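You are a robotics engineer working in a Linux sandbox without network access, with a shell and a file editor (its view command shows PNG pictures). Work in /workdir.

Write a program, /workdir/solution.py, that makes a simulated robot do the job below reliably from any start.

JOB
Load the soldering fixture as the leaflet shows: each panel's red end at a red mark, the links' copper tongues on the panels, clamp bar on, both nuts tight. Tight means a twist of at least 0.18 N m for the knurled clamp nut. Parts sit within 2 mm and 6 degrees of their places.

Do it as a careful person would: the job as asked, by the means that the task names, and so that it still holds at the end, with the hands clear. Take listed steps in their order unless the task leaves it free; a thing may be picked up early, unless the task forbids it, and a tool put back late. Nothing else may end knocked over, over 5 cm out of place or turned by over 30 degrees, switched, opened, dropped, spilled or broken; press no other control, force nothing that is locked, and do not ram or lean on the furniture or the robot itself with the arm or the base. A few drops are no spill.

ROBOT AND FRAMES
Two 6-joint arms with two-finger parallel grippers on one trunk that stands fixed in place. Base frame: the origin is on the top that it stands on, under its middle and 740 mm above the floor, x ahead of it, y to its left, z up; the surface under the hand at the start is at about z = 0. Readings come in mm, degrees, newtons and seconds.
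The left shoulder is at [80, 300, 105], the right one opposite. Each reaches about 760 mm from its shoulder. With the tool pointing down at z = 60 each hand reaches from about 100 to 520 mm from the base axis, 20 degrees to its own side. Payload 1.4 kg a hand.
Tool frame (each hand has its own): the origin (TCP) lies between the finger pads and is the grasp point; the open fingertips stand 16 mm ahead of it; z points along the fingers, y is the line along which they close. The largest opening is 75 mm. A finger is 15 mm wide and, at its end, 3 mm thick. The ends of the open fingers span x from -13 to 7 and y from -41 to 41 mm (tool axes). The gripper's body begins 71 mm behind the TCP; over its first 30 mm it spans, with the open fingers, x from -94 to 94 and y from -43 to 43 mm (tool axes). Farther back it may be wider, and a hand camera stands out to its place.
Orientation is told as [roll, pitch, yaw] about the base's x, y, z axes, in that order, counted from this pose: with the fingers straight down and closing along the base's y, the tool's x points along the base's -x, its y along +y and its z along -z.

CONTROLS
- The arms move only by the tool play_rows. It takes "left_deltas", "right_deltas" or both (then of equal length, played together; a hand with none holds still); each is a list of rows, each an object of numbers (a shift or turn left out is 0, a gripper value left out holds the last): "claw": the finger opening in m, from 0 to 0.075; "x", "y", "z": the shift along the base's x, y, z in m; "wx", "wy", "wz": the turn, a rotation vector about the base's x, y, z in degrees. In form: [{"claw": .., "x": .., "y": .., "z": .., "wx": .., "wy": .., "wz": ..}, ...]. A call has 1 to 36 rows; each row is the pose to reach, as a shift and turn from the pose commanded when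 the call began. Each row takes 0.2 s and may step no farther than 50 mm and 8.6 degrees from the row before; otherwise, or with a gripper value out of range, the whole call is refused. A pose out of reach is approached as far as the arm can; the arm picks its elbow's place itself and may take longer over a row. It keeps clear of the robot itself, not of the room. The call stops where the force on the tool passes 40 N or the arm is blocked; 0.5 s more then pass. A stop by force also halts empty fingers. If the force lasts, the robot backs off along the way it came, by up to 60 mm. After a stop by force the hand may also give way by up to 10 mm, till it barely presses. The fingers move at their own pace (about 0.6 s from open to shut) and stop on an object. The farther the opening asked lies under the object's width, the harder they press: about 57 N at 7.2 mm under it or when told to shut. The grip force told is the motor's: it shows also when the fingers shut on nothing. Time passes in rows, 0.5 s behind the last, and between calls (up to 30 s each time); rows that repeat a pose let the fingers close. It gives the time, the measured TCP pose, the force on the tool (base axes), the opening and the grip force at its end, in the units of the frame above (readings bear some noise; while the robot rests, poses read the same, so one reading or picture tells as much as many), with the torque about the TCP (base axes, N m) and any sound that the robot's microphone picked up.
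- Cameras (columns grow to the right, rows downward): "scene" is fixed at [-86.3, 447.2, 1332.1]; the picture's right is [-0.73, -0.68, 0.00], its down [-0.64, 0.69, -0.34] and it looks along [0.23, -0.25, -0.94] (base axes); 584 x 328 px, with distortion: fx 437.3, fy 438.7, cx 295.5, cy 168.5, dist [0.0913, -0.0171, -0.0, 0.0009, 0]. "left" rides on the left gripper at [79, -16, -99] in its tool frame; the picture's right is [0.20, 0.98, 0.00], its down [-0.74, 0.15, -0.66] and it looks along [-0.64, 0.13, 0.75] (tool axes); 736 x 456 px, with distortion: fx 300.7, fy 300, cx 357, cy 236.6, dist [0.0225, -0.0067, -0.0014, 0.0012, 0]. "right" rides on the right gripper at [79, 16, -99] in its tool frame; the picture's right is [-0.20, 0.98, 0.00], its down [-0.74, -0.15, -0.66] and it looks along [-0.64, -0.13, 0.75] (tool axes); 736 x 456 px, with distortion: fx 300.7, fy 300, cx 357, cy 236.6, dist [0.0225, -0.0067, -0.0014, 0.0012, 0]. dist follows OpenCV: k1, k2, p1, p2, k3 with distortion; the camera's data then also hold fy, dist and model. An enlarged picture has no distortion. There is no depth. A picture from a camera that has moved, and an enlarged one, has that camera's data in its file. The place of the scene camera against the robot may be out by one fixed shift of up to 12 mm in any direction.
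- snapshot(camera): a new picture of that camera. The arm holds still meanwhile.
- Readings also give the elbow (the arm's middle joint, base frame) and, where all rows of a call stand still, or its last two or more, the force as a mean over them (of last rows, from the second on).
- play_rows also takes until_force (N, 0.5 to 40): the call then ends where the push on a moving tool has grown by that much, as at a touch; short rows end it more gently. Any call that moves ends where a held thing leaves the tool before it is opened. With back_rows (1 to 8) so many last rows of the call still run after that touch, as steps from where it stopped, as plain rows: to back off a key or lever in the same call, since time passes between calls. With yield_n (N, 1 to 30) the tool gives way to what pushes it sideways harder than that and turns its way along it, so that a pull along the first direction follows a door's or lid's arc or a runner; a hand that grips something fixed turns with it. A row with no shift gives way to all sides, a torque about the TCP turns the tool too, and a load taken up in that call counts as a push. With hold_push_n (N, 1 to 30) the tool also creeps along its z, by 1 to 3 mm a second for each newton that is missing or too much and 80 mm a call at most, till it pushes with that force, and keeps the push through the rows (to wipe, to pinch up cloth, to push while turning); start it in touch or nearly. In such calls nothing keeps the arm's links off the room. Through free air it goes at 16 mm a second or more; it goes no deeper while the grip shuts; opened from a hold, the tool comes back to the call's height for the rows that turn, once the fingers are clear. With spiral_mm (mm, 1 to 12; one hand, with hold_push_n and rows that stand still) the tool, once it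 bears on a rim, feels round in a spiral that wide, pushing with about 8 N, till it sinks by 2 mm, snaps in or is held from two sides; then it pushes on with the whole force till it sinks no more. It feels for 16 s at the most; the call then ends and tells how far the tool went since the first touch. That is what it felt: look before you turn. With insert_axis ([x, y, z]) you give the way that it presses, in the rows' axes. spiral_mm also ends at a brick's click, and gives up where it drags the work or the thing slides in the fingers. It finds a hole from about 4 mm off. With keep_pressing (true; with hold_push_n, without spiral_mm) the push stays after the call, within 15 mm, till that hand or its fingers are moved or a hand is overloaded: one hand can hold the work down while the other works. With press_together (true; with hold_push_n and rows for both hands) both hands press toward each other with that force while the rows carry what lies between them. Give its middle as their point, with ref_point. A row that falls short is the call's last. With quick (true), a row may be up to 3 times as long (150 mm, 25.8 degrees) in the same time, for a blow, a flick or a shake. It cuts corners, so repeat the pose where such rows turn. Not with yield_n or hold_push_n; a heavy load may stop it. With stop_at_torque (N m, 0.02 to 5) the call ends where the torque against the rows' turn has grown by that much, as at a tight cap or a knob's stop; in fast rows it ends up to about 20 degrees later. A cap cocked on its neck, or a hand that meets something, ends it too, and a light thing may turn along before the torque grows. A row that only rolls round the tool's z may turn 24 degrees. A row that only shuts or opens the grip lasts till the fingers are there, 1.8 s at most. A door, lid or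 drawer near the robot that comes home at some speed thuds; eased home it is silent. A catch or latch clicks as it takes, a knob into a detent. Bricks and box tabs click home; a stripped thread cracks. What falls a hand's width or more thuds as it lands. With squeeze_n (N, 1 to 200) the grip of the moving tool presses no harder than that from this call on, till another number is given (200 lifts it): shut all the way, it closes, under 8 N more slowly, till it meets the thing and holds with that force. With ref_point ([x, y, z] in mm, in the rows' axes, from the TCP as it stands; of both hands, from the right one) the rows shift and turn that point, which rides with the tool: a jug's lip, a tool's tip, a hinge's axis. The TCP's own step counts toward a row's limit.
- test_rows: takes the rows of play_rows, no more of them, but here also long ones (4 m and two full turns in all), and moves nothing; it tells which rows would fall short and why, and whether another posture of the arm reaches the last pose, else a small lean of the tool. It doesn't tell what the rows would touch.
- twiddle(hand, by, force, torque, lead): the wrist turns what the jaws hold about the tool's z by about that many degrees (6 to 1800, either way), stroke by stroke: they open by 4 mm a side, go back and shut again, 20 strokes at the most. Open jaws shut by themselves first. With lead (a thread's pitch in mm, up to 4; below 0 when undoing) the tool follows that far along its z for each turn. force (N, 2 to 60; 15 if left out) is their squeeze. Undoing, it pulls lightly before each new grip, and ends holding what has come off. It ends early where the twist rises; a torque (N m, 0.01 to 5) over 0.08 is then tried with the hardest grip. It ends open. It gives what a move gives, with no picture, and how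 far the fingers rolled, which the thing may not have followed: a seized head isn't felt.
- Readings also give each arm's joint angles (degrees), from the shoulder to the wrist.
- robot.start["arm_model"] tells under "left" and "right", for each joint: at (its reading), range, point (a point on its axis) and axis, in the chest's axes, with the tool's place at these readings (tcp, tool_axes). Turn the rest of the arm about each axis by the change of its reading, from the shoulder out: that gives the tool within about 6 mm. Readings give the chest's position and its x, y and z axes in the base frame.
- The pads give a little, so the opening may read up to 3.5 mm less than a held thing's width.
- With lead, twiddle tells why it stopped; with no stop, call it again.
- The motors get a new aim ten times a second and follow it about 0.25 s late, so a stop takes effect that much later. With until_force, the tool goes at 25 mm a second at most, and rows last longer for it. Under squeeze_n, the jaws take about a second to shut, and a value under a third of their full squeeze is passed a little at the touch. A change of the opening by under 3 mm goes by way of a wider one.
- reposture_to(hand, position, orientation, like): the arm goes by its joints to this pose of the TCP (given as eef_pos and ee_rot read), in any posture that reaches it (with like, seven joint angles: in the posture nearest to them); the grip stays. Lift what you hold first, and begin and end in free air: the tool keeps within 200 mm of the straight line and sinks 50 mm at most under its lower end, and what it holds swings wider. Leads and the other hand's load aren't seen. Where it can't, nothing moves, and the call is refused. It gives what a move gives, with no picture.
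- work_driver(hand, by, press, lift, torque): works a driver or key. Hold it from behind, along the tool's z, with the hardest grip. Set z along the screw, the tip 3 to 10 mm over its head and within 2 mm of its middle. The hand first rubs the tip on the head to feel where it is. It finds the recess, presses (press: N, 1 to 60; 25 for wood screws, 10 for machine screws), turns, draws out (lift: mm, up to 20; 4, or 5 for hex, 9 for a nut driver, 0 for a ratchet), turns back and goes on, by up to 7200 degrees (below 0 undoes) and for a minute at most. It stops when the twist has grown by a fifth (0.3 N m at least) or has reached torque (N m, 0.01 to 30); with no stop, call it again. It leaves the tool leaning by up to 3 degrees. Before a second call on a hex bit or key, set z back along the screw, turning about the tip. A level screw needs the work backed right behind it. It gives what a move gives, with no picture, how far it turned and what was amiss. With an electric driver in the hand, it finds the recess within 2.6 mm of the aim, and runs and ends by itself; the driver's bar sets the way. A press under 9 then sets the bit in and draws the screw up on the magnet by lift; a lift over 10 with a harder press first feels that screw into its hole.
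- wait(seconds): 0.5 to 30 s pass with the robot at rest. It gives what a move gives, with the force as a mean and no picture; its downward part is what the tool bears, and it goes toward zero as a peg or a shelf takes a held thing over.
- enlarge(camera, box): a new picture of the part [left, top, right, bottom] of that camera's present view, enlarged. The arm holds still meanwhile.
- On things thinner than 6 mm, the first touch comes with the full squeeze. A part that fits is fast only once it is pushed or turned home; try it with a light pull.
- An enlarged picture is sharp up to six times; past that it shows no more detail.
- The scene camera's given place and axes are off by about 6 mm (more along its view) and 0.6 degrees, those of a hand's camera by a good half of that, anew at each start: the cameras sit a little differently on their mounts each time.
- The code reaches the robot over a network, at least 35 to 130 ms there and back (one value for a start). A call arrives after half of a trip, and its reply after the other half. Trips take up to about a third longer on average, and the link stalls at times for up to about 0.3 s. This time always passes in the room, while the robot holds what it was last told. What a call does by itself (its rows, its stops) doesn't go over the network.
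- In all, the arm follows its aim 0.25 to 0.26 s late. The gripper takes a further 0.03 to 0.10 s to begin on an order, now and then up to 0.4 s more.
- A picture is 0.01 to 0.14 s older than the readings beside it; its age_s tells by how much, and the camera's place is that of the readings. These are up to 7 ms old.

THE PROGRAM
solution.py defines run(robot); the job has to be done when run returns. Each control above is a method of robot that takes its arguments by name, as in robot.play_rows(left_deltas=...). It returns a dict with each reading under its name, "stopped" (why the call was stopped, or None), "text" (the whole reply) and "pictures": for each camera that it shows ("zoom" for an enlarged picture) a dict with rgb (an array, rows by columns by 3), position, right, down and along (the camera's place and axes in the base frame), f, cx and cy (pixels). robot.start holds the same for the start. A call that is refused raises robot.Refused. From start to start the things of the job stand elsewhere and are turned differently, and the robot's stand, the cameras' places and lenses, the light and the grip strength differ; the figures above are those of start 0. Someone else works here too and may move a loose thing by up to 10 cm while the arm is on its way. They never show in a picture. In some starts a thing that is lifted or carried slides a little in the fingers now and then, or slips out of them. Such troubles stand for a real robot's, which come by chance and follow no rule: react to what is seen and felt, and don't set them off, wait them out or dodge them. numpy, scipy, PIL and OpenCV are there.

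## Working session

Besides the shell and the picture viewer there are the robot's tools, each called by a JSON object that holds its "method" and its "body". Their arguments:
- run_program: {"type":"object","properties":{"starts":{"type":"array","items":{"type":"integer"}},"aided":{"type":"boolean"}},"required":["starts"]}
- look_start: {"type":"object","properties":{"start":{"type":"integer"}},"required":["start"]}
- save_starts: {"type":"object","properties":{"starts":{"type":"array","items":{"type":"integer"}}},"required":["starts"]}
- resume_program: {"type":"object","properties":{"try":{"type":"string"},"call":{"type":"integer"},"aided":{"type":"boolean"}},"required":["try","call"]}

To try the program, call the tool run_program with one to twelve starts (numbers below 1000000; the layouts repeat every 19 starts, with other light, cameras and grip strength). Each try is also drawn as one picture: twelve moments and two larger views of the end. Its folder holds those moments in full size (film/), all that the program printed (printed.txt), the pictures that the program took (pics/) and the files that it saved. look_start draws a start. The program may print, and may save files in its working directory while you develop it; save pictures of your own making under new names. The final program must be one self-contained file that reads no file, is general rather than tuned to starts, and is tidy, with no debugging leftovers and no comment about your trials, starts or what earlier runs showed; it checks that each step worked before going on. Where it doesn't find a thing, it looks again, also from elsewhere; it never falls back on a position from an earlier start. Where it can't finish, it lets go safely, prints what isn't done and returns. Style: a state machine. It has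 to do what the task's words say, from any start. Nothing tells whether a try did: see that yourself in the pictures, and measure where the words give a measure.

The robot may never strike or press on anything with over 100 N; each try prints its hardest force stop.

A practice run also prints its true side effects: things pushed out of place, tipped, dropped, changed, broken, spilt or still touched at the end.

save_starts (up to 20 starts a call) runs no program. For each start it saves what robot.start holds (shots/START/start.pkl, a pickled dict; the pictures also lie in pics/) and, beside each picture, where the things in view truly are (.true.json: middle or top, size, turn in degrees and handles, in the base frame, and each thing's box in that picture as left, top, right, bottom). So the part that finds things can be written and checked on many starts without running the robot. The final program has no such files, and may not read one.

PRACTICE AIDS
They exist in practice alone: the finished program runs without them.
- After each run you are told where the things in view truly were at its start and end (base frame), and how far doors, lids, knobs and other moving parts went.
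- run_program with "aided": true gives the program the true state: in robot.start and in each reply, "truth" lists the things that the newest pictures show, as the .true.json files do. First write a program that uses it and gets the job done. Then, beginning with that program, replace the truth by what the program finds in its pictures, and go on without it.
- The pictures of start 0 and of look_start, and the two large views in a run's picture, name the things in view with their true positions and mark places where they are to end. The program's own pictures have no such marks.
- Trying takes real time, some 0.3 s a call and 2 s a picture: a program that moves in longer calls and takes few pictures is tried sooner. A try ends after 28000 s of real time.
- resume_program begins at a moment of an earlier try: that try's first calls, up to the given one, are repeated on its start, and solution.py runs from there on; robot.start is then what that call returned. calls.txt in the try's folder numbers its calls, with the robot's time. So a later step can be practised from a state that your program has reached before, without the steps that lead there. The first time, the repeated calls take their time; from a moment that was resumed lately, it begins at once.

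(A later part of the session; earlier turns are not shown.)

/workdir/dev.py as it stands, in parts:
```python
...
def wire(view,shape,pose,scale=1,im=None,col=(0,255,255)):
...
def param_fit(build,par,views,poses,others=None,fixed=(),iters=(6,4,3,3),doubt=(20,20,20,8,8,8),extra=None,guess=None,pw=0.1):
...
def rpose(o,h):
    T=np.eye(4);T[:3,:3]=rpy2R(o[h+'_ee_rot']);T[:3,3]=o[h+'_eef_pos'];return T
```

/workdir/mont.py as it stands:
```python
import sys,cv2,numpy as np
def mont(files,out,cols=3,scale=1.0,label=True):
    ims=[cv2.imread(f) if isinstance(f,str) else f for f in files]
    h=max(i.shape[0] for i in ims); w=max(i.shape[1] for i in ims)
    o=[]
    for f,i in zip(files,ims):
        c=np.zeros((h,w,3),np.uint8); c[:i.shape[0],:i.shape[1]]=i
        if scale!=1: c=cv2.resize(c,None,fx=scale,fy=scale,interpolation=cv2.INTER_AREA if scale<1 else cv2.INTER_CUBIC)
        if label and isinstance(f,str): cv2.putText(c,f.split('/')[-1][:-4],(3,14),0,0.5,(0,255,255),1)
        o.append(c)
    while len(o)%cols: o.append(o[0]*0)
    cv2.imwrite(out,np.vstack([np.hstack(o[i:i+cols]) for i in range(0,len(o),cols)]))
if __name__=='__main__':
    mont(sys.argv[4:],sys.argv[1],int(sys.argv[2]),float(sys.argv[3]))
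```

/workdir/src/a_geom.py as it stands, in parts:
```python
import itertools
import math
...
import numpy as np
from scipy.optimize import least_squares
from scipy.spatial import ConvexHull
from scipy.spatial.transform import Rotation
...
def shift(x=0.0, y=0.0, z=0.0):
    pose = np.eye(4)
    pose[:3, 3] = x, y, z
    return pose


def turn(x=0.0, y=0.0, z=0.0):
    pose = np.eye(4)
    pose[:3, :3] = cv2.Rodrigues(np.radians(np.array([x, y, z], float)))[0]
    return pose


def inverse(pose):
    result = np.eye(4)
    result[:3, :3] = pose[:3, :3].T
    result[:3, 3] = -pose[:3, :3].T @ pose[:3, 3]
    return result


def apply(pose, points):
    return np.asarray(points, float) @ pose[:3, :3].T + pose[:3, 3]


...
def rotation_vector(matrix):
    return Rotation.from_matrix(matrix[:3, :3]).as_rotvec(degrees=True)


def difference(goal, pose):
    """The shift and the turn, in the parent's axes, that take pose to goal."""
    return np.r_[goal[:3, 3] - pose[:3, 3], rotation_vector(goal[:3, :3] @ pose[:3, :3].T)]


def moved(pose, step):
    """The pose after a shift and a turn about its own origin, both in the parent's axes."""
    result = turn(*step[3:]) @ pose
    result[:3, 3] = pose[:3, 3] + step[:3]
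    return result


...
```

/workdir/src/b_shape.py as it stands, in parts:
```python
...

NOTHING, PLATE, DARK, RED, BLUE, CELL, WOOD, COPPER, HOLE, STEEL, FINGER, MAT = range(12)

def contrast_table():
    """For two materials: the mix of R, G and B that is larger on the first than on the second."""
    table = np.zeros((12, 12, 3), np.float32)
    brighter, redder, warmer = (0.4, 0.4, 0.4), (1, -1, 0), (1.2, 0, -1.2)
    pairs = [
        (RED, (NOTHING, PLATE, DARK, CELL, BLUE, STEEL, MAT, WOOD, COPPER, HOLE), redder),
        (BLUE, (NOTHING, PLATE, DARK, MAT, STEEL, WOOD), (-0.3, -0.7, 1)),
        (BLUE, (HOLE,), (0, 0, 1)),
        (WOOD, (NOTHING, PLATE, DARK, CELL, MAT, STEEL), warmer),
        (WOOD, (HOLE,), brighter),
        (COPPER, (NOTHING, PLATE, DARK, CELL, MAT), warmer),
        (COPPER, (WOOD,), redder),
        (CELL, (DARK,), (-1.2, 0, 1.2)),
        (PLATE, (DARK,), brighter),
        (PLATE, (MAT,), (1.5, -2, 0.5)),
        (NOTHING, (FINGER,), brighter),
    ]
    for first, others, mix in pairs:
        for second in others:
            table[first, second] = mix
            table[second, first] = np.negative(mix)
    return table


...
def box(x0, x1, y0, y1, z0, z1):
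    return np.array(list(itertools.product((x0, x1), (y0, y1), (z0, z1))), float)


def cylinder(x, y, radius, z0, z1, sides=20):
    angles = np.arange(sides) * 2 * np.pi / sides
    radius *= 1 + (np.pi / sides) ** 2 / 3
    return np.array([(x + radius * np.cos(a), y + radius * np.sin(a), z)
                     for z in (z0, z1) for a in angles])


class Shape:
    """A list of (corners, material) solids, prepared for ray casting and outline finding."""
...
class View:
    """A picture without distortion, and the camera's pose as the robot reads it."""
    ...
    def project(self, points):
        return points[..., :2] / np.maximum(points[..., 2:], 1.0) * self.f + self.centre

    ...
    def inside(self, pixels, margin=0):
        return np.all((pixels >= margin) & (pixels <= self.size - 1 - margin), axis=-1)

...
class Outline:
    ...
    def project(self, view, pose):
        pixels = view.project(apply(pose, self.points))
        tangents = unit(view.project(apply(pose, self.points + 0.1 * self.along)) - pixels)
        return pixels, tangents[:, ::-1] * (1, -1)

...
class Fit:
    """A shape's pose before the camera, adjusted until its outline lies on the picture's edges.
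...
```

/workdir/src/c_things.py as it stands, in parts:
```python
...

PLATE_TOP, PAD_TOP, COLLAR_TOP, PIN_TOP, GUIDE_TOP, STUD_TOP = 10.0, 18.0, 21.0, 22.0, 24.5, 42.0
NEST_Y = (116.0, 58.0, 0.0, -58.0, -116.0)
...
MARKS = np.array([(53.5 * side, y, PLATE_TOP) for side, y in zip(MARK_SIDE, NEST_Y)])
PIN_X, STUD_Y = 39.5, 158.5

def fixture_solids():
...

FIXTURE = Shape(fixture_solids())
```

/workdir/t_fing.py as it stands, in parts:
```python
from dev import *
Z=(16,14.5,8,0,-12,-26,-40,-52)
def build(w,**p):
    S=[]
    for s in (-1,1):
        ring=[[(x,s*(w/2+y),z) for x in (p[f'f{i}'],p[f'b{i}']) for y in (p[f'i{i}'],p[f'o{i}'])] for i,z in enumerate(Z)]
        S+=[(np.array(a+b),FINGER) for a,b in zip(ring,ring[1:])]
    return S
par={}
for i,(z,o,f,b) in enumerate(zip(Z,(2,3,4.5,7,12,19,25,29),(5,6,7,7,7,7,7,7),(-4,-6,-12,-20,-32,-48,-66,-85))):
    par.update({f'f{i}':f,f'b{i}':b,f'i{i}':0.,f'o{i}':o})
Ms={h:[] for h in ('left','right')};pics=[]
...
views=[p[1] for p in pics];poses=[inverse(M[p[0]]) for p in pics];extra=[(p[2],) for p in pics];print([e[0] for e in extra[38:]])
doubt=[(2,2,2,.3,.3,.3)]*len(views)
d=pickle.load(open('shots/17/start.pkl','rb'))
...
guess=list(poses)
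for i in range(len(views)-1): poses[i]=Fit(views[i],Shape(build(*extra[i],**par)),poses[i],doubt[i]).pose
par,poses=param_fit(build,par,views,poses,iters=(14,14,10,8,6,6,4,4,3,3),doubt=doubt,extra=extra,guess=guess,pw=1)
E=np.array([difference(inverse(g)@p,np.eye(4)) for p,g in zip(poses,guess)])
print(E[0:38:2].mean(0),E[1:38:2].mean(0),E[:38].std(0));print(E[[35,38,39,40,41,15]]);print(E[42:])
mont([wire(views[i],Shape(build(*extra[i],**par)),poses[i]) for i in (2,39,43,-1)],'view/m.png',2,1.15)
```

View /workdir/view/m.png

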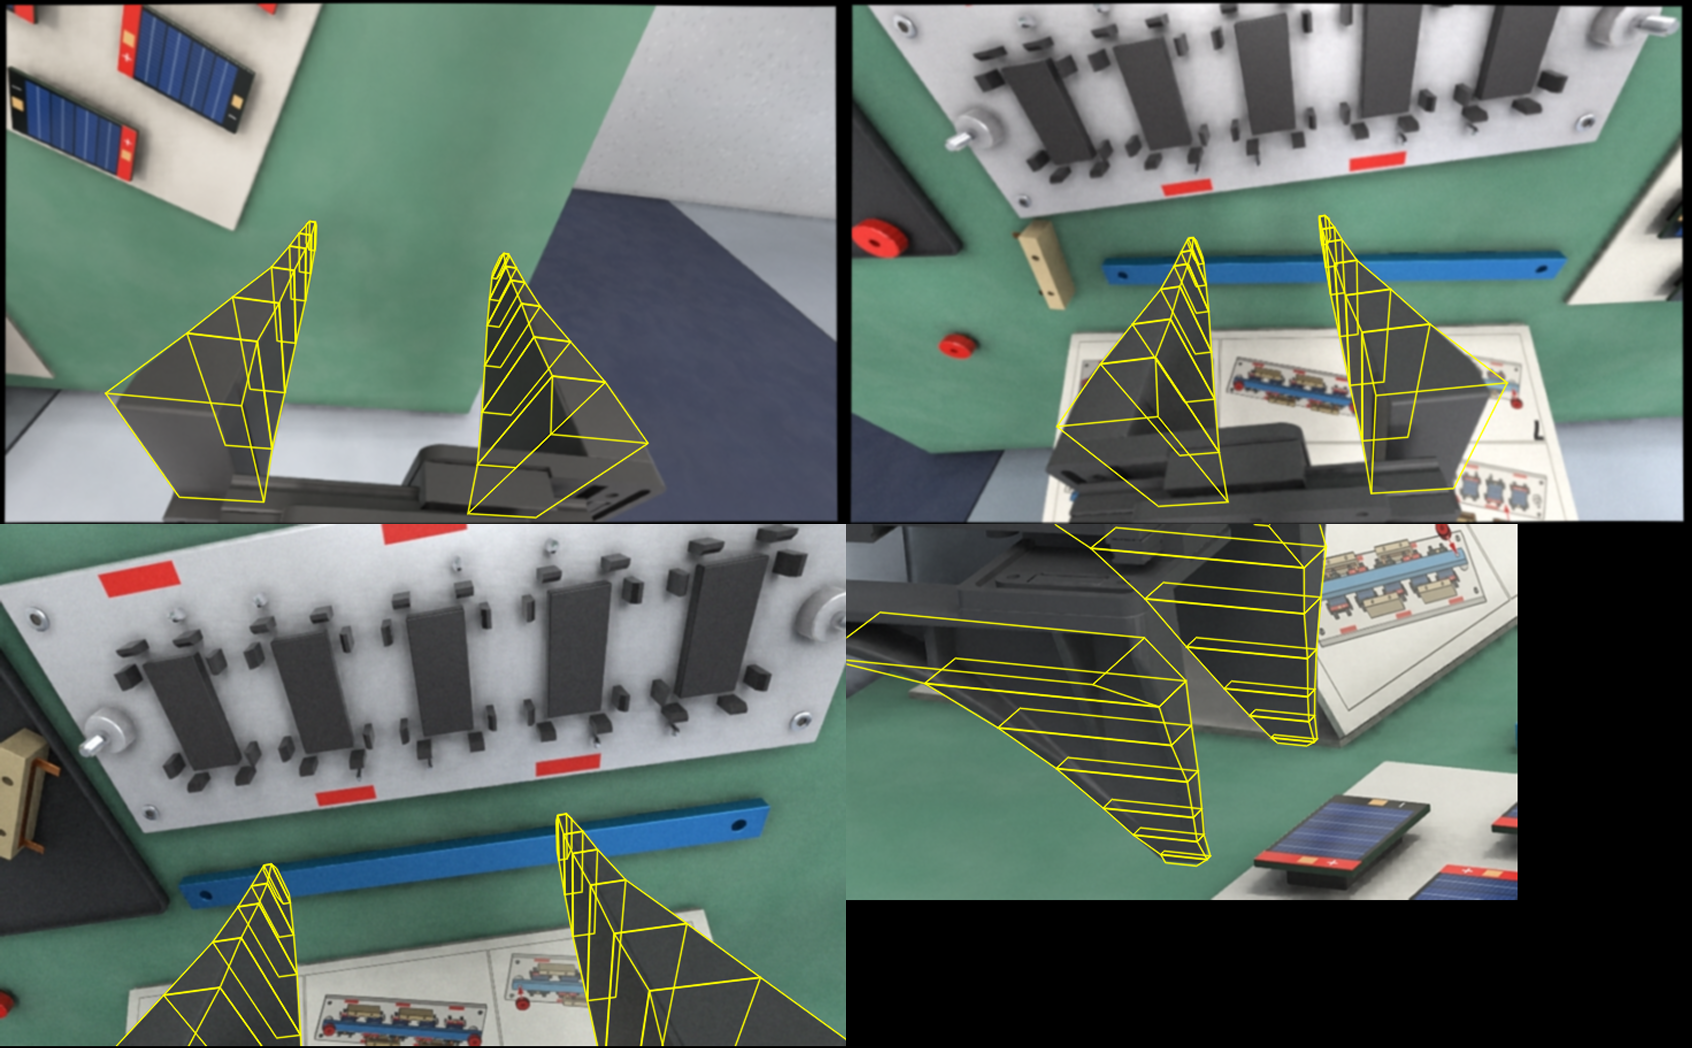

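```bash
cd /workdir; cat > t_parts.py <<'E'
from dev import *
log=pickle.load(open('runs/004_start7/log.pkl','rb'))
V=[(k['camera'],View(list(o['pictures'].values())[0])) for n,t,k,o in log if o['pictures']]
truth=json.load(open('shots/7/pics/000_scene.true.json'))['things']
def panel(rx,c0,c1,cy,p0,p1,py):
    return [(box(-29,29,-18,18,0,3),DARK),(box(rx,29,-18,18,3,3.02),RED),(box(c0,rx,-cy,cy,3,3.02),CELL),(box(p0,p1,-py,py,3,3.04),COPPER),(box(-p1,-p0,-py,py,3,3.04),COPPER),(box(-60,60,-50,50,-11,-10),PLATE)]
def link(w,h,hx,hr,hy,t0,t1,ty,tz,sz,sx):
    S=[(box(-36,36,-w,w,0,h),WOOD),(box(-sx,sx,w,w+.5,tz,sz),COPPER)]
    for s in (-1,1): S+=[(cylinder(s*hx,hy,hr,h,h+.02,10),HOLE),(box(s*t0,s*t1,w,ty,tz,tz+.4),COPPER)]
    return S
def nut(r,h,hr,z0): return [(cylinder(0,0,r,z0,h),RED),(cylinder(0,0,hr,h,h+.02,10),HOLE)]
def bar(hx,hr,z0,w): return [(box(-172,172,-w,w,z0,12),BLUE)]+[(cylinder(s*hx,0,hr,12,12.02,10),HOLE) for s in (-1,1)]
ims=[]
for name,build,par,idx in (('panel',panel,dict(rx=22,c0=-22,c1=22,cy=16.5,p0=23,p1=27.5,py=3.2),(20,21,22,23)),('link',link,dict(w=6,h=22,hx=18,hr=2.5,hy=0,t0=26.5,t1=31.5,ty=17,tz=11,sz=15,sx=31.5),(2,14,15,16,17)),('nut',nut,dict(r=14,h=15,hr=3,z0=0),(2,14,15,16,17)),('bar',bar,dict(hx=158,hr=3.8,z0=1,w=10),(0,1,4,6,8,14))):
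    sh=Shape(build(**par));views=[];poses=[];G=[]
    for i in idx:
        h,v=V[i]
        for t in truth:
            if t['name'].endswith(name):
                W=shift(*t['centre'][:2],t['foot_top_z'][0])@turn(z=t['yaw'])
                cam=moved(v.read_pose,np.array([0,0,0,-1.2,-1.2,2.9])) if h=='right' else v.read_pose
                g=inverse(cam)@W
                if not v.inside(v.project(g[:3,3]),-200 if name=='bar' else 10) or (g[2,3]>200 and name!='bar'): continue
                F=[(Fit(v,sh,g@turn(z=a),(10,10,10,2,2,3),start=g@turn(z=a)@shift(x,y,0),reaches=(20,12,8,4)),a) for a in ((0,180) if name in('panel','link') else (0,)) for x in (-12,-6,0,6,12) for y in (-12,-6,0,6,12)]
                f,a=max(F,key=lambda f:f[0].count*f[0].share)
                print(name,i,a,round(f.share,2),f.count,difference(cam@f.pose,W@turn(z=a)))
                if f.share>.45 and f.count>20: views.append(v);poses.append(f.pose);G.append(g@turn(z=a))
    par,poses=param_fit(build,par,views,poses,iters=(8,6,4,4,3,3),guess=G,doubt=(10,10,10,1,1,3))
    for j in np.argsort([p[2,3]/v.f for p,v in zip(poses,views)])[:2 if name=='link' else 1]: ims.append(wire(views[j],Shape(build(**par)),poses[j]))
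par,poses=pickle.load(open('view/fix.pkl','rb'))
pins=Shape([(cylinder(39.5*s,y+d,1.5,10,22,8),STEEL) for s,y in ((1,87),(1,-29),(-1,29),(-1,-87)) for d in (-18,18)]+fixture_solids()[-4:])
crops=[]
for i in (1,3,5,7,9,11,13):
    v=V[i][1];T=Fit(v,FIXTURE,poses[i]@shift(z=9.18),(5,5,5,2,2,2),reaches=(4,3)).pose
    im=wire(v,pins,T,3);
    for P in [(39.5*s,y+d,16) for s,y in ((1,87),(1,-29),(-1,29),(-1,-87)) for d in (-18,18)]+[(0,158.5,25),(0,-158.5,25)]:
        u=v.project(apply(T,P))
        if v.inside(u,10) and (i>1 or P[0]==0):
            r=90 if P[0] else 240
            crops.append(cv2.resize(cv2.getRectSubPix(im,(2*r,2*r),tuple(map(float,u*3))),(280,280)))
mont(ims[:4],'view/m.png',2);mont(crops[:18],'view/m2.png',6)
E
python3 t_parts.py
```

```text
panel 20 180 0.99 72 [ 4.59  4.27 -4.92  0.32  1.15  0.62]
panel 20 180 1.0 55 [ 7.25  3.54 -9.86  0.63  1.5   0.73]
panel 20 180 0.87 48 [ 6.06  5.74 -8.57  0.48  0.84  0.57]
panel 21 180 0.96 201 [ 4.46  4.42 -5.23  1.05  3.02  0.93]
panel 21 180 0.97 186 [ 6.57  3.88 -8.73  0.6   2.92  0.73]
panel 22 180 0.89 89 [ 1.14 -1.92 -4.84  0.54  0.42  1.27]
panel 22 180 0.6 36 [ 2.9  -2.98 -7.45  0.77  0.56  0.98]
panel 22 180 0.97 113 [ 1.77 -0.32 -6.25  0.68  1.35  0.75]
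panel 22 180 1.0 57 [ 3.26 -1.11 -8.96  1.12  1.3   0.8 ]
panel 22 180 0.81 56 [ 3.68  0.78 -9.55  0.91  1.37  0.99]
panel 23 180 0.85 149 [ 1.29 -1.58 -4.08  0.99  1.08  1.02]
panel 23 180 0.79 198 [ 1.58 -0.05 -5.39  1.07  1.98  0.77]
med 0.17466102684431722 2364 {'rx': 21.93, 'c0': -21.68, 'c1': 22.0, 'cy': 16.19, 'p0': 23.27, 'p1': 27.93, 'py': 3.02}
link 2 180 0.89 70 [-3.99 -4.21  4.89  0.13 -1.07  0.3 ]
link 14 180 1.0 71 [-3.22 -2.63  6.46  0.11 -0.99  0.2 ]
link 14 180 0.8 73 [ 6.25  0.67  5.93 -0.3  -0.45 -0.63]
link 15 180 0.99 120 [-3.12 -2.51  6.31  0.14 -1.39  0.09]
link 15 180 0.83 129 [ 6.96 -0.68  4.14 -1.83 -0.34 -1.42]
link 16 180 0.98 86 [ 5.7   0.41  5.25 -0.8  -1.59 -0.54]
link 17 180 0.97 142 [ 5.85  0.1   5.3  -1.29 -2.5  -0.67]
med 0.12187540661819263 1098 {'w': 6.0, 'h': 21.68, 'hx': 18.06, 'hr': 2.42, 'hy': 0.02, 't0': 26.53, 't1': 31.63, 'ty': 16.86, 'tz': 11.49, 'sz': 16.25, 'sx': 31.41}
nut 16 0 0.81 30 [ 2.   -0.24  1.23 -0.06  0.04  0.06]
nut 17 0 0.63 47 [ 5.17 -1.32 -4.63  0.04  0.1   0.59]
med 0.2378270554841555 175 {'r': 14.33, 'h': 13.35, 'hr': 3.47, 'z0': 3.91}
bar 0 0 0.92 98 [-0.25  1.98  7.41 -0.25  0.55 -0.34]
bar 1 0 0.93 102 [-0.74  2.05  7.59 -0.25  0.65 -0.37]
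bar 4 0 0.85 93 [-1.14  3.98  7.75 -0.09  1.46 -0.52]
bar 6 0 0.77 83 [ 0.02  4.65  6.25 -1.24  1.4  -1.42]
bar 8 0 0.72 76 [ 0.45 -6.68 -1.07  0.9   0.22  0.17]
bar 14 0 1.0 37 [ 7.26  5.81  1.85  0.17 -0.12 -0.34]
med 0.09197156387553984 536 {'hx': 158.13, 'hr': 3.61, 'z0': 2.4, 'w': 9.89}
```

View /workdir/view/m.png

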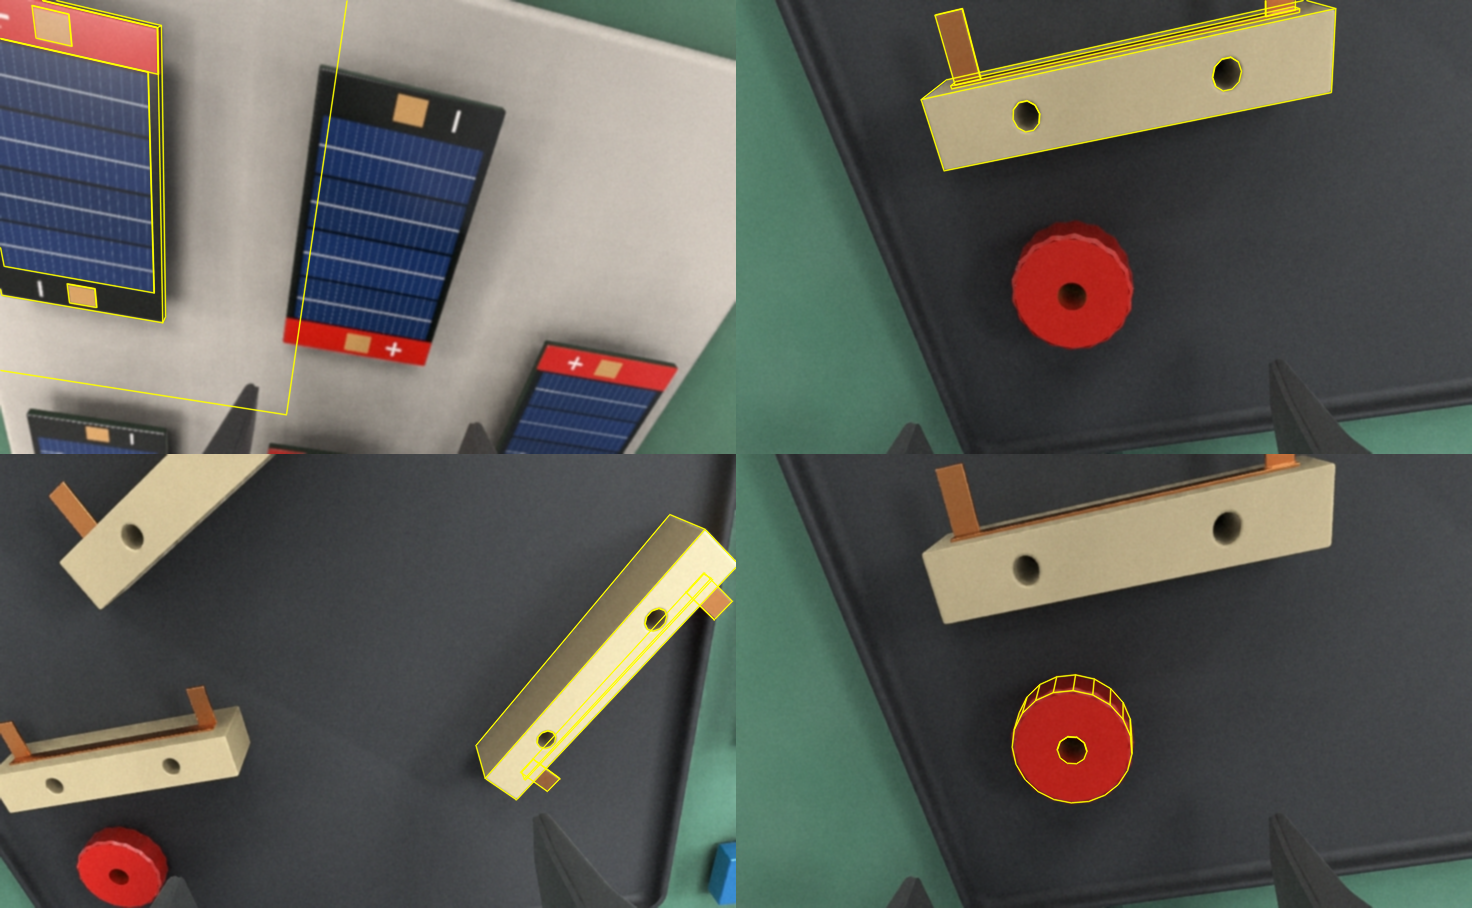

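View /workdir/view/m2.png

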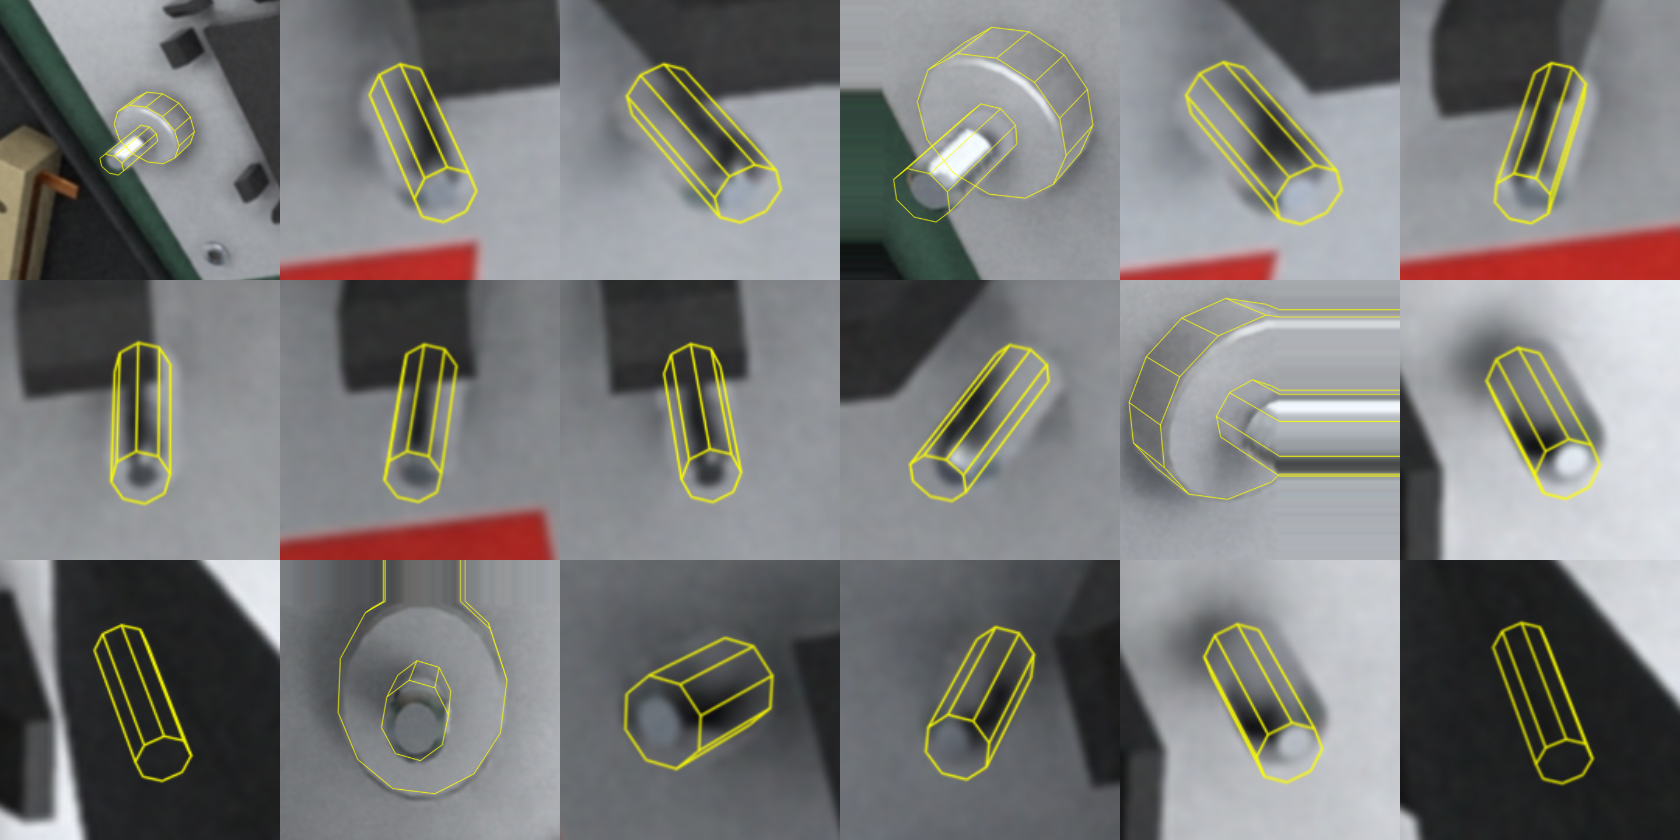

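```bash
cd /workdir; python3 - <<'E'
s=open('t_fing.py').read()
s=s.replace("Z=(16,14.5,8,0,-12,-26,-40,-52)","Z=(16,14.5,4,-10,-26,-40)")
s=s.replace("zip(Z,(2,3,4.5,7,12,19,25,29),(5,6,7,7,7,7,7,7),(-4,-6,-12,-20,-32,-48,-66,-85))","zip(Z,(2,3,5,7.8,14.8,20.6),(5.3,6.6,6.5,6.5,6,6),(-4,-6,-16,-30,-44,-61))")
s=s.replace("f'i{i}':0.,","f'i{i}':(0,0,0,1,2,3.6)[i],")
s=s.replace("        S+=[(np.array(a+b),FINGER) for a,b in zip(ring,ring[1:])]","        S+=[(np.array(a+b),FINGER) for a,b in zip(ring,ring[1:])]+[(box(-90,7,s*w/2,s*(w/2+32),-75,-40),STEEL)]")
s=s.replace("guess=guess,pw=1)","guess=guess,pw=3,fixed=('i0','i1','f1'))").replace("(2,2,2,.3,.3,.3)","(3,3,3,.25,.25,.25)").replace("print(E[42:])","print(E[42:-3].std(0))")
s=s.replace("for i in range(len(views)-1): poses[i]=Fit(views[i],Shape(build(*extra[i],**par)),poses[i],doubt[i]).pose","for i in range(len(views)-1): poses[i]=Fit(views[i],Shape(build(*extra[i],**par)),poses[i],doubt[i],reaches=(30,20,12,8,4)).pose")
s=s.replace("iters=(14,14,10,8,6,6,4,4,3,3)","iters=(8,6,6,4,4,3,3)")
open('t_fing.py','w').write(s)
E
python3 t_fing.py
cat > src/e_kin.py <<'E'
# ----------------------------------------------------------------------------------------------
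# Kinematics, from the robot's own arm model.
# ----------------------------------------------------------------------------------------------

class Linkage:
    """An arm's six angles: swing, upper arm, elbow, wrist pitch, wrist side tilt, roll."""

    def __init__(self, model, chest):
        real = [i for i, axis in enumerate(model["axis"]) if any(axis)]
        axes, at, ranges = (np.array(model[key], float)[real] for key in ("axis", "at", "range"))
        points = np.array(model["point"])[real] + chest
        tool = shift(*np.add(model["tcp"], chest)) @ turn(*rotation_vector(np.array(model["tool_axes"]).T))
        wrist = points[5] + axes[5] * np.dot(points[4] - points[5], axes[5])
        self.base = np.array([*points[0, :2], points[1, 2]])
        self.offset, self.upper, self.fore, self.drop = np.linalg.norm(
            np.diff([self.base, *points[1:4], wrist], axis=0), axis=1)
        self.wrist = apply(inverse(tool), wrist)
        angles = self.angles(tool)
        swung = turn(z=angles[0])[:3, :3]
        signs = np.sign(np.sum(axes * swung.T[[2, 1, 1, 1, 0, 2]], axis=1))
        self.limits = np.sort(angles[:, None] + signs[:, None] * (ranges - at[:, None]), axis=1)

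    def pose(self, angles):
        swing, upper, elbow, pitch, side, roll = angles
        return (shift(*self.base) @ turn(z=swing) @ shift(x=self.offset) @ turn(y=upper)
                @ shift(z=self.upper) @ turn(y=elbow) @ shift(z=self.fore) @ turn(y=pitch)
                @ shift(z=-self.drop) @ turn(x=side) @ turn(z=roll) @ TOOL_DOWN @ shift(*-self.wrist))

    def angles(self, pose):
        """The angles for a tool pose; out of reach, the elbow comes out straight."""
        x, y, z = apply(pose, self.wrist) - self.base
        swing = math.atan2(y, x)
        hand = turn(z=-math.degrees(swing)) @ pose @ TOOL_DOWN
        pitch, roll = math.atan2(hand[0, 2], hand[2, 2]), math.atan2(hand[1, 0], hand[1, 1])
        side = -math.atan2(hand[1, 2], math.hypot(hand[1, 0], hand[1, 1]))
        out = math.hypot(x, y) - self.offset + self.drop * math.sin(pitch)
        up = z + self.drop * math.cos(pitch)
        bend = (out ** 2 + up ** 2 - self.upper ** 2 - self.fore ** 2) / (2 * self.upper * self.fore)
        elbow = math.acos(min(max(bend, -1.0), 1.0))
        upper = math.atan2(out, up) - math.atan2(self.fore * math.sin(elbow),
                                                 self.upper + self.fore * math.cos(elbow))
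        return np.degrees([swing, upper, elbow, pitch - upper - elbow, side, roll])

    def margin(self, angles):
        """How many degrees the joint nearest to its end has left."""
        return float(min((angles - self.limits[:, 0]).min(), (self.limits[:, 1] - angles).min()))
E
cat > t_k2.py <<'E'
from dev import *
for s in (7,17,6):
  st=pickle.load(open(f'shots/{s}/start.pkl','rb'))
  for h in ('left','right'):
    L=Linkage(st['arm_model'][h],st['chest position']);T=rpose(st,h)
    print(L.base,np.array([L.offset,L.upper,L.fore,L.drop]),L.wrist,L.limits.round().tolist(),L.angles(T),difference(L.pose(L.angles(T)),T))
E
python3 t_k2.py
```

```text
{'left': array([ 79.03, -16.36, -99.93, -34.35, -27.94,  74.67]), 'right': array([ 79.09,  16.4 , -98.89, -29.5 , -36.22,  96.82])}
[75, 50, 25, 0.2, 75.0, 75.0, 75.0, 75.0, 75.0, 75.0, 75.0, 75.0, 75.0, 75.0, 27.5, 0.2, 75.0, 50.0]
med 0.08170518822958356 7872 {'f0': 4.68, 'b0': -4.13, 'i0': 0.0, 'o0': 2.15, 'f1': 6.6, 'b1': -6.3, 'i1': 0.0, 'o1': 2.38, 'f2': 5.91, 'b2': -16.24, 'i2': 0.04, 'o2': 4.85, 'f3': 5.8, 'b3': -29.34, 'i3': 0.93, 'o3': 7.31, 'f4': 5.59, 'b4': -43.81, 'i4': 1.93, 'o4': 14.1, 'f5': 5.64, 'b5': -60.66, 'i5': 3.94, 'o5': 19.97}
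[-0.26  0.02 -1.76  0.05  0.02 -0.04] [ 0.57  0.53  0.34 -0.03  0.03  0.  ] [3.3  2.01 3.59 0.13 0.08 0.12]
[[-0.96  0.3  -0.38 -0.15 -0.1   0.06]
 [-0.96  0.29 -0.38 -0.15 -0.06  0.08]
 [-0.98  0.28 -0.38 -0.2   0.    0.08]
 [-0.79  0.3  -0.75 -0.23  0.04 -0.03]
 [-2.65 -0.23 -1.27 -0.03 -0.02  0.  ]
 [ 4.37 -0.67 -5.42 -0.17 -0.06  0.16]]
[1.55 0.41 1.33 0.04 0.05 0.05]
[ 59.9 299.8 104.9] [ 20.   263.99 252.21  74.05] [ -43.93    0.05 -166.25] [[-173.0, 148.0], [-88.0, 118.0], [-12.0, 161.0], [-254.0, -78.0], [-88.0, 88.0], [-118.0, 118.0]] [ -0.37  25.11  62.09 -85.6   -0.21   0.37] [ 0.  0. -0. -0. -0.  0.]
[  59.9 -300.2  104.9] [ 20.02 264.02 252.2   74.04] [ -43.93    0.05 -166.3 ] [[-148.0, 173.0], [-88.0, 118.0], [-12.0, 161.0], [-254.0, -78.0], [-88.0, 88.0], [-118.0, 118.0]] [-46.51   4.22  87.3  -91.68  -0.56  46.41] [-0.  0. -0.  0.  0. -0.]
[ 60.1 300.  105.1] [ 20.   264.02 252.22  73.98] [ -43.91   -0.03 -166.26] [[-173.0, 148.0], [-88.0, 118.0], [-12.0, 161.0], [-254.0, -78.0], [-88.0, 88.0], [-118.0, 118.0]] [ -0.37  25.14  62.06 -86.31  -0.31   0.37] [ 0. -0. -0. -0.  0. -0.]
[  60.1 -300.   105.1] [ 20.   264.05 252.28  74.04] [ -44.     -0.02 -166.27] [[-148.0, 173.0], [-88.0, 118.0], [-12.0, 161.0], [-254.0, -78.0], [-88.0, 88.0], [-118.0, 118.0]] [  0.39  25.91  59.91 -84.22   0.11  -0.49] [ 0.  0.  0.  0. -0.  0.]
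[ 60. 300. 105.] [ 20.   264.03 252.21  74.08] [ -43.97   -0.06 -166.22] [[-173.0, 148.0], [-88.0, 118.0], [-12.0, 161.0], [-254.0, -78.0], [-88.0, 88.0], [-118.0, 118.0]] [ -0.47  25.1   64.65 -89.15  -0.2    0.47] [ 0. -0. -0.  0. -0.  0.]
[  60. -300.  105.] [ 20.   264.01 252.3   73.99] [ -43.95    0.   -166.31] [[-148.0, 173.0], [-88.0, 118.0], [-12.0, 161.0], [-254.0, -78.0], [-88.0, 88.0], [-118.0, 118.0]] [  0.48  25.95  59.75 -84.39  -0.49  -0.28] [-0. -0.  0.  0. -0. -0.]
```

```bash
cd /workdir; python3 - <<'E'
s=open('src/e_kin.py').read()
s=s.replace("(ranges - at[:, None]), axis=1)\n","(ranges - at[:, None]), axis=1)\n        self.limits[2, 0] = 12.0\n")
open('src/e_kin.py','w').write(s)
s=open('src/b_shape.py').read()
s=s.replace("NOTHING, PLATE, DARK, RED, BLUE, CELL, WOOD, COPPER, HOLE, STEEL, FINGER, MAT = range(12)","NOTHING, PLATE, DARK, RED, BLUE, CELL, WOOD, COPPER, HOLE, STEEL, FINGER, PALM, MAT = range(13)").replace("(12, 12, 3)","(13, 13, 3)")
open('src/b_shape.py','w').write(s)
s=open('src/a_geom.py').read()
s=s.replace("import itertools","import functools\nimport itertools").replace("from scipy.optimize import least_squares\n","")
open('src/a_geom.py','w').write(s)
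s=open('src/c_things.py').read()
s=s.replace("10.0, 18.0, 21.0, 22.0, 24.5, 42.0","10.0, 18.0, 22.5, 22.0, 24.5, 41.0").replace("39.5, 158.5","39.5, 158.0")
s=s.replace("FIXTURE = Shape(fixture_solids())\n",'''def hole(x, radius, z):
    return cylinder(x, 0, radius, z, z + 0.02, 10), HOLE


@functools.lru_cache(maxsize=64)
def finger_shape(opening):
    """Both fingers in the tool's frame, from sections of z, front x, back x, inner y, outer y."""
    sections = ((16, 4.7, -4.1, 0, 2.15), (14.5, 6.6, -6.3, 0, 2.4), (4, 5.9, -16.2, 0, 4.85),
                (-10, 5.8, -29.3, 0.9, 7.3), (-26, 5.6, -43.8, 1.9, 14.1), (-40, 5.6, -60.7, 3.9, 20))
    solids = [(box(-75, 5, -60, 60, -90, -62), PALM)]
    for side in (-1, 1):
        rings = [[(x, side * (opening / 2 + y), z) for x in (front, back) for y in (inner, outer)]
                 for z, front, back, inner, outer in sections]
        solids += [(np.array(lower + upper), FINGER) for lower, upper in zip(rings, rings[1:])]
        solids.append((box(-90, 7, side * opening / 2, side * (opening / 2 + 32), -75, -40), PALM))
    return Shape(solids)


FIXTURE = Shape(fixture_solids())
PANEL = Shape([(box(-29, 29, -18, 18, 0, 3), DARK), (box(22, 29, -18, 18, 3, 3.02), RED),
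               (box(-21.7, 22, -16.2, 16.2, 3, 3.02), CELL),
               (box(23.3, 27.9, -3, 3, 3, 3.04), COPPER), (box(-27.9, -23.3, -3, 3, 3, 3.04), COPPER)])
LINK = Shape([(box(-36, 36, -6, 6, 0, 22), WOOD), (box(-31.5, 31.5, 6, 6.5, 11.7, 16.4), COPPER),
              (box(26.5, 31.5, 6, 16.9, 11.7, 12.1), COPPER), (box(-31.5, -26.5, 6, 16.9, 11.7, 12.1), COPPER),
              hole(-18, 2.4, 22), hole(18, 2.4, 22)])
BAR = Shape([(box(-172, 172, -9.9, 9.9, 2.2, 12), BLUE), hole(-STUD_Y, 3.6, 12), hole(STUD_Y, 3.6, 12)])
NUT = Shape([(cylinder(0, 0, 13.8, 5, 15), RED), (cylinder(0, 0, 7, 0, 5, 12), RED), hole(0, 3.2, 15)])
''')
open('src/c_things.py','w').write(s)
E
cat > t_bias.py <<'E'
from dev import *
from scipy.optimize import least_squares
def sightings(s):
    st=pickle.load(open(f'shots/{s}/start.pkl','rb'));L=Linkage(st['arm_model']['right'],st['chest position'])
    M0=inverse(rpose(st,'right'))@View(st['pictures']['right']).read_pose
    if s==17: D=[(View(p),T) for t,p,T in pickle.load(open('view/v17.pkl','rb')) if t in('pose','base')]
    else:
        par,poses=pickle.load(open('view/fix.pkl','rb'));V=[View(list(o['pictures'].values())[0]) for n,t,k,o in pickle.load(open('runs/004_start7/log.pkl','rb')) if o['pictures']]
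        D=[(V[i],Fit(V[i],FIXTURE,poses[i]@shift(z=9.18),(5,5,5,2,2,2),reaches=(4,3)).pose) for i in range(0,14,2)]
    f=Fit(D[0][0],finger_shape(75),inverse(M0),(3,3,3,.25,.25,.25),reaches=(30,20,12,8,4));M=inverse(f.pose);print(f.share,f.count,f.spread,difference(M,M0))
    S=[(L.angles(v.read_pose@inverse(M0)),inverse(T)@inverse(M)) for v,T in D]
    def res(x):
        W=shift(*x[:2])@turn(z=x[2])
        return np.concatenate([difference(W@T,L.pose(q+x[3:9]))/[1,1,1,.25,.25,.25] for q,T in S]+[x[3:9]/3])
    r=least_squares(res,np.r_[260,-100,0,np.zeros(6)]);print(r.x);print(r.fun[:-6].reshape(-1,6)*[1,1,1,.25,.25,.25])
sightings(17);sightings(7)
E
python3 t_bias.py
```

```text
0.8876404494382022 79 [0.22 0.14 0.41 0.17 0.22 0.2 ] [ 1.2  -0.06  0.88  0.16  0.01 -0.1 ]
[ 264.05 -194.07   -0.3     0.      0.28    0.16   -0.35   -1.32    2.47]
[[-0.08  0.08  0.99  0.1   0.19 -0.07]
 [-0.69 -0.27  0.18 -0.16  0.03 -0.15]
 [-0.86 -0.72 -0.01 -0.18 -0.5  -0.12]
 [-1.9   0.61  0.11 -0.15 -0.64  0.18]
 [ 2.13  1.   -0.5   0.12 -0.46  0.08]
 [-1.19 -0.7  -0.16  0.02  0.36  0.19]
 [-0.01 -0.02  1.07  0.03 -0.08  0.29]
 [ 0.71  1.02 -0.49  0.3  -0.07 -0.26]
 [ 0.71  0.95  0.6   0.49 -0.18  0.09]
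 [ 0.37 -0.75 -1.27 -0.44  0.09 -0.04]
 [ 0.8  -1.2  -0.97 -0.38  0.17 -0.07]]
0.9032258064516129 84 [0.19 0.14 0.37 0.17 0.22 0.2 ] [-4.54  1.31  5.92  0.15  0.04 -0.13]
[265.41 -93.62  -0.05   0.     0.19   0.24  -0.58  -1.6    2.71]
[[-1.03  0.24  0.52  0.17  0.03 -0.01]
 [-0.29  1.51  1.26  0.27 -0.08  0.12]
 [-0.01  0.05  0.53 -0.07 -0.01 -0.01]
 [ 0.19 -0.43 -0.08 -0.04 -0.06 -0.08]
 [ 0.37  0.86 -0.18  0.1  -0.18  0.17]
 [ 0.45 -0.96 -0.38 -0.2  -0.17 -0.07]
 [ 0.32 -1.27 -1.9  -0.17 -0.13 -0.08]]
```

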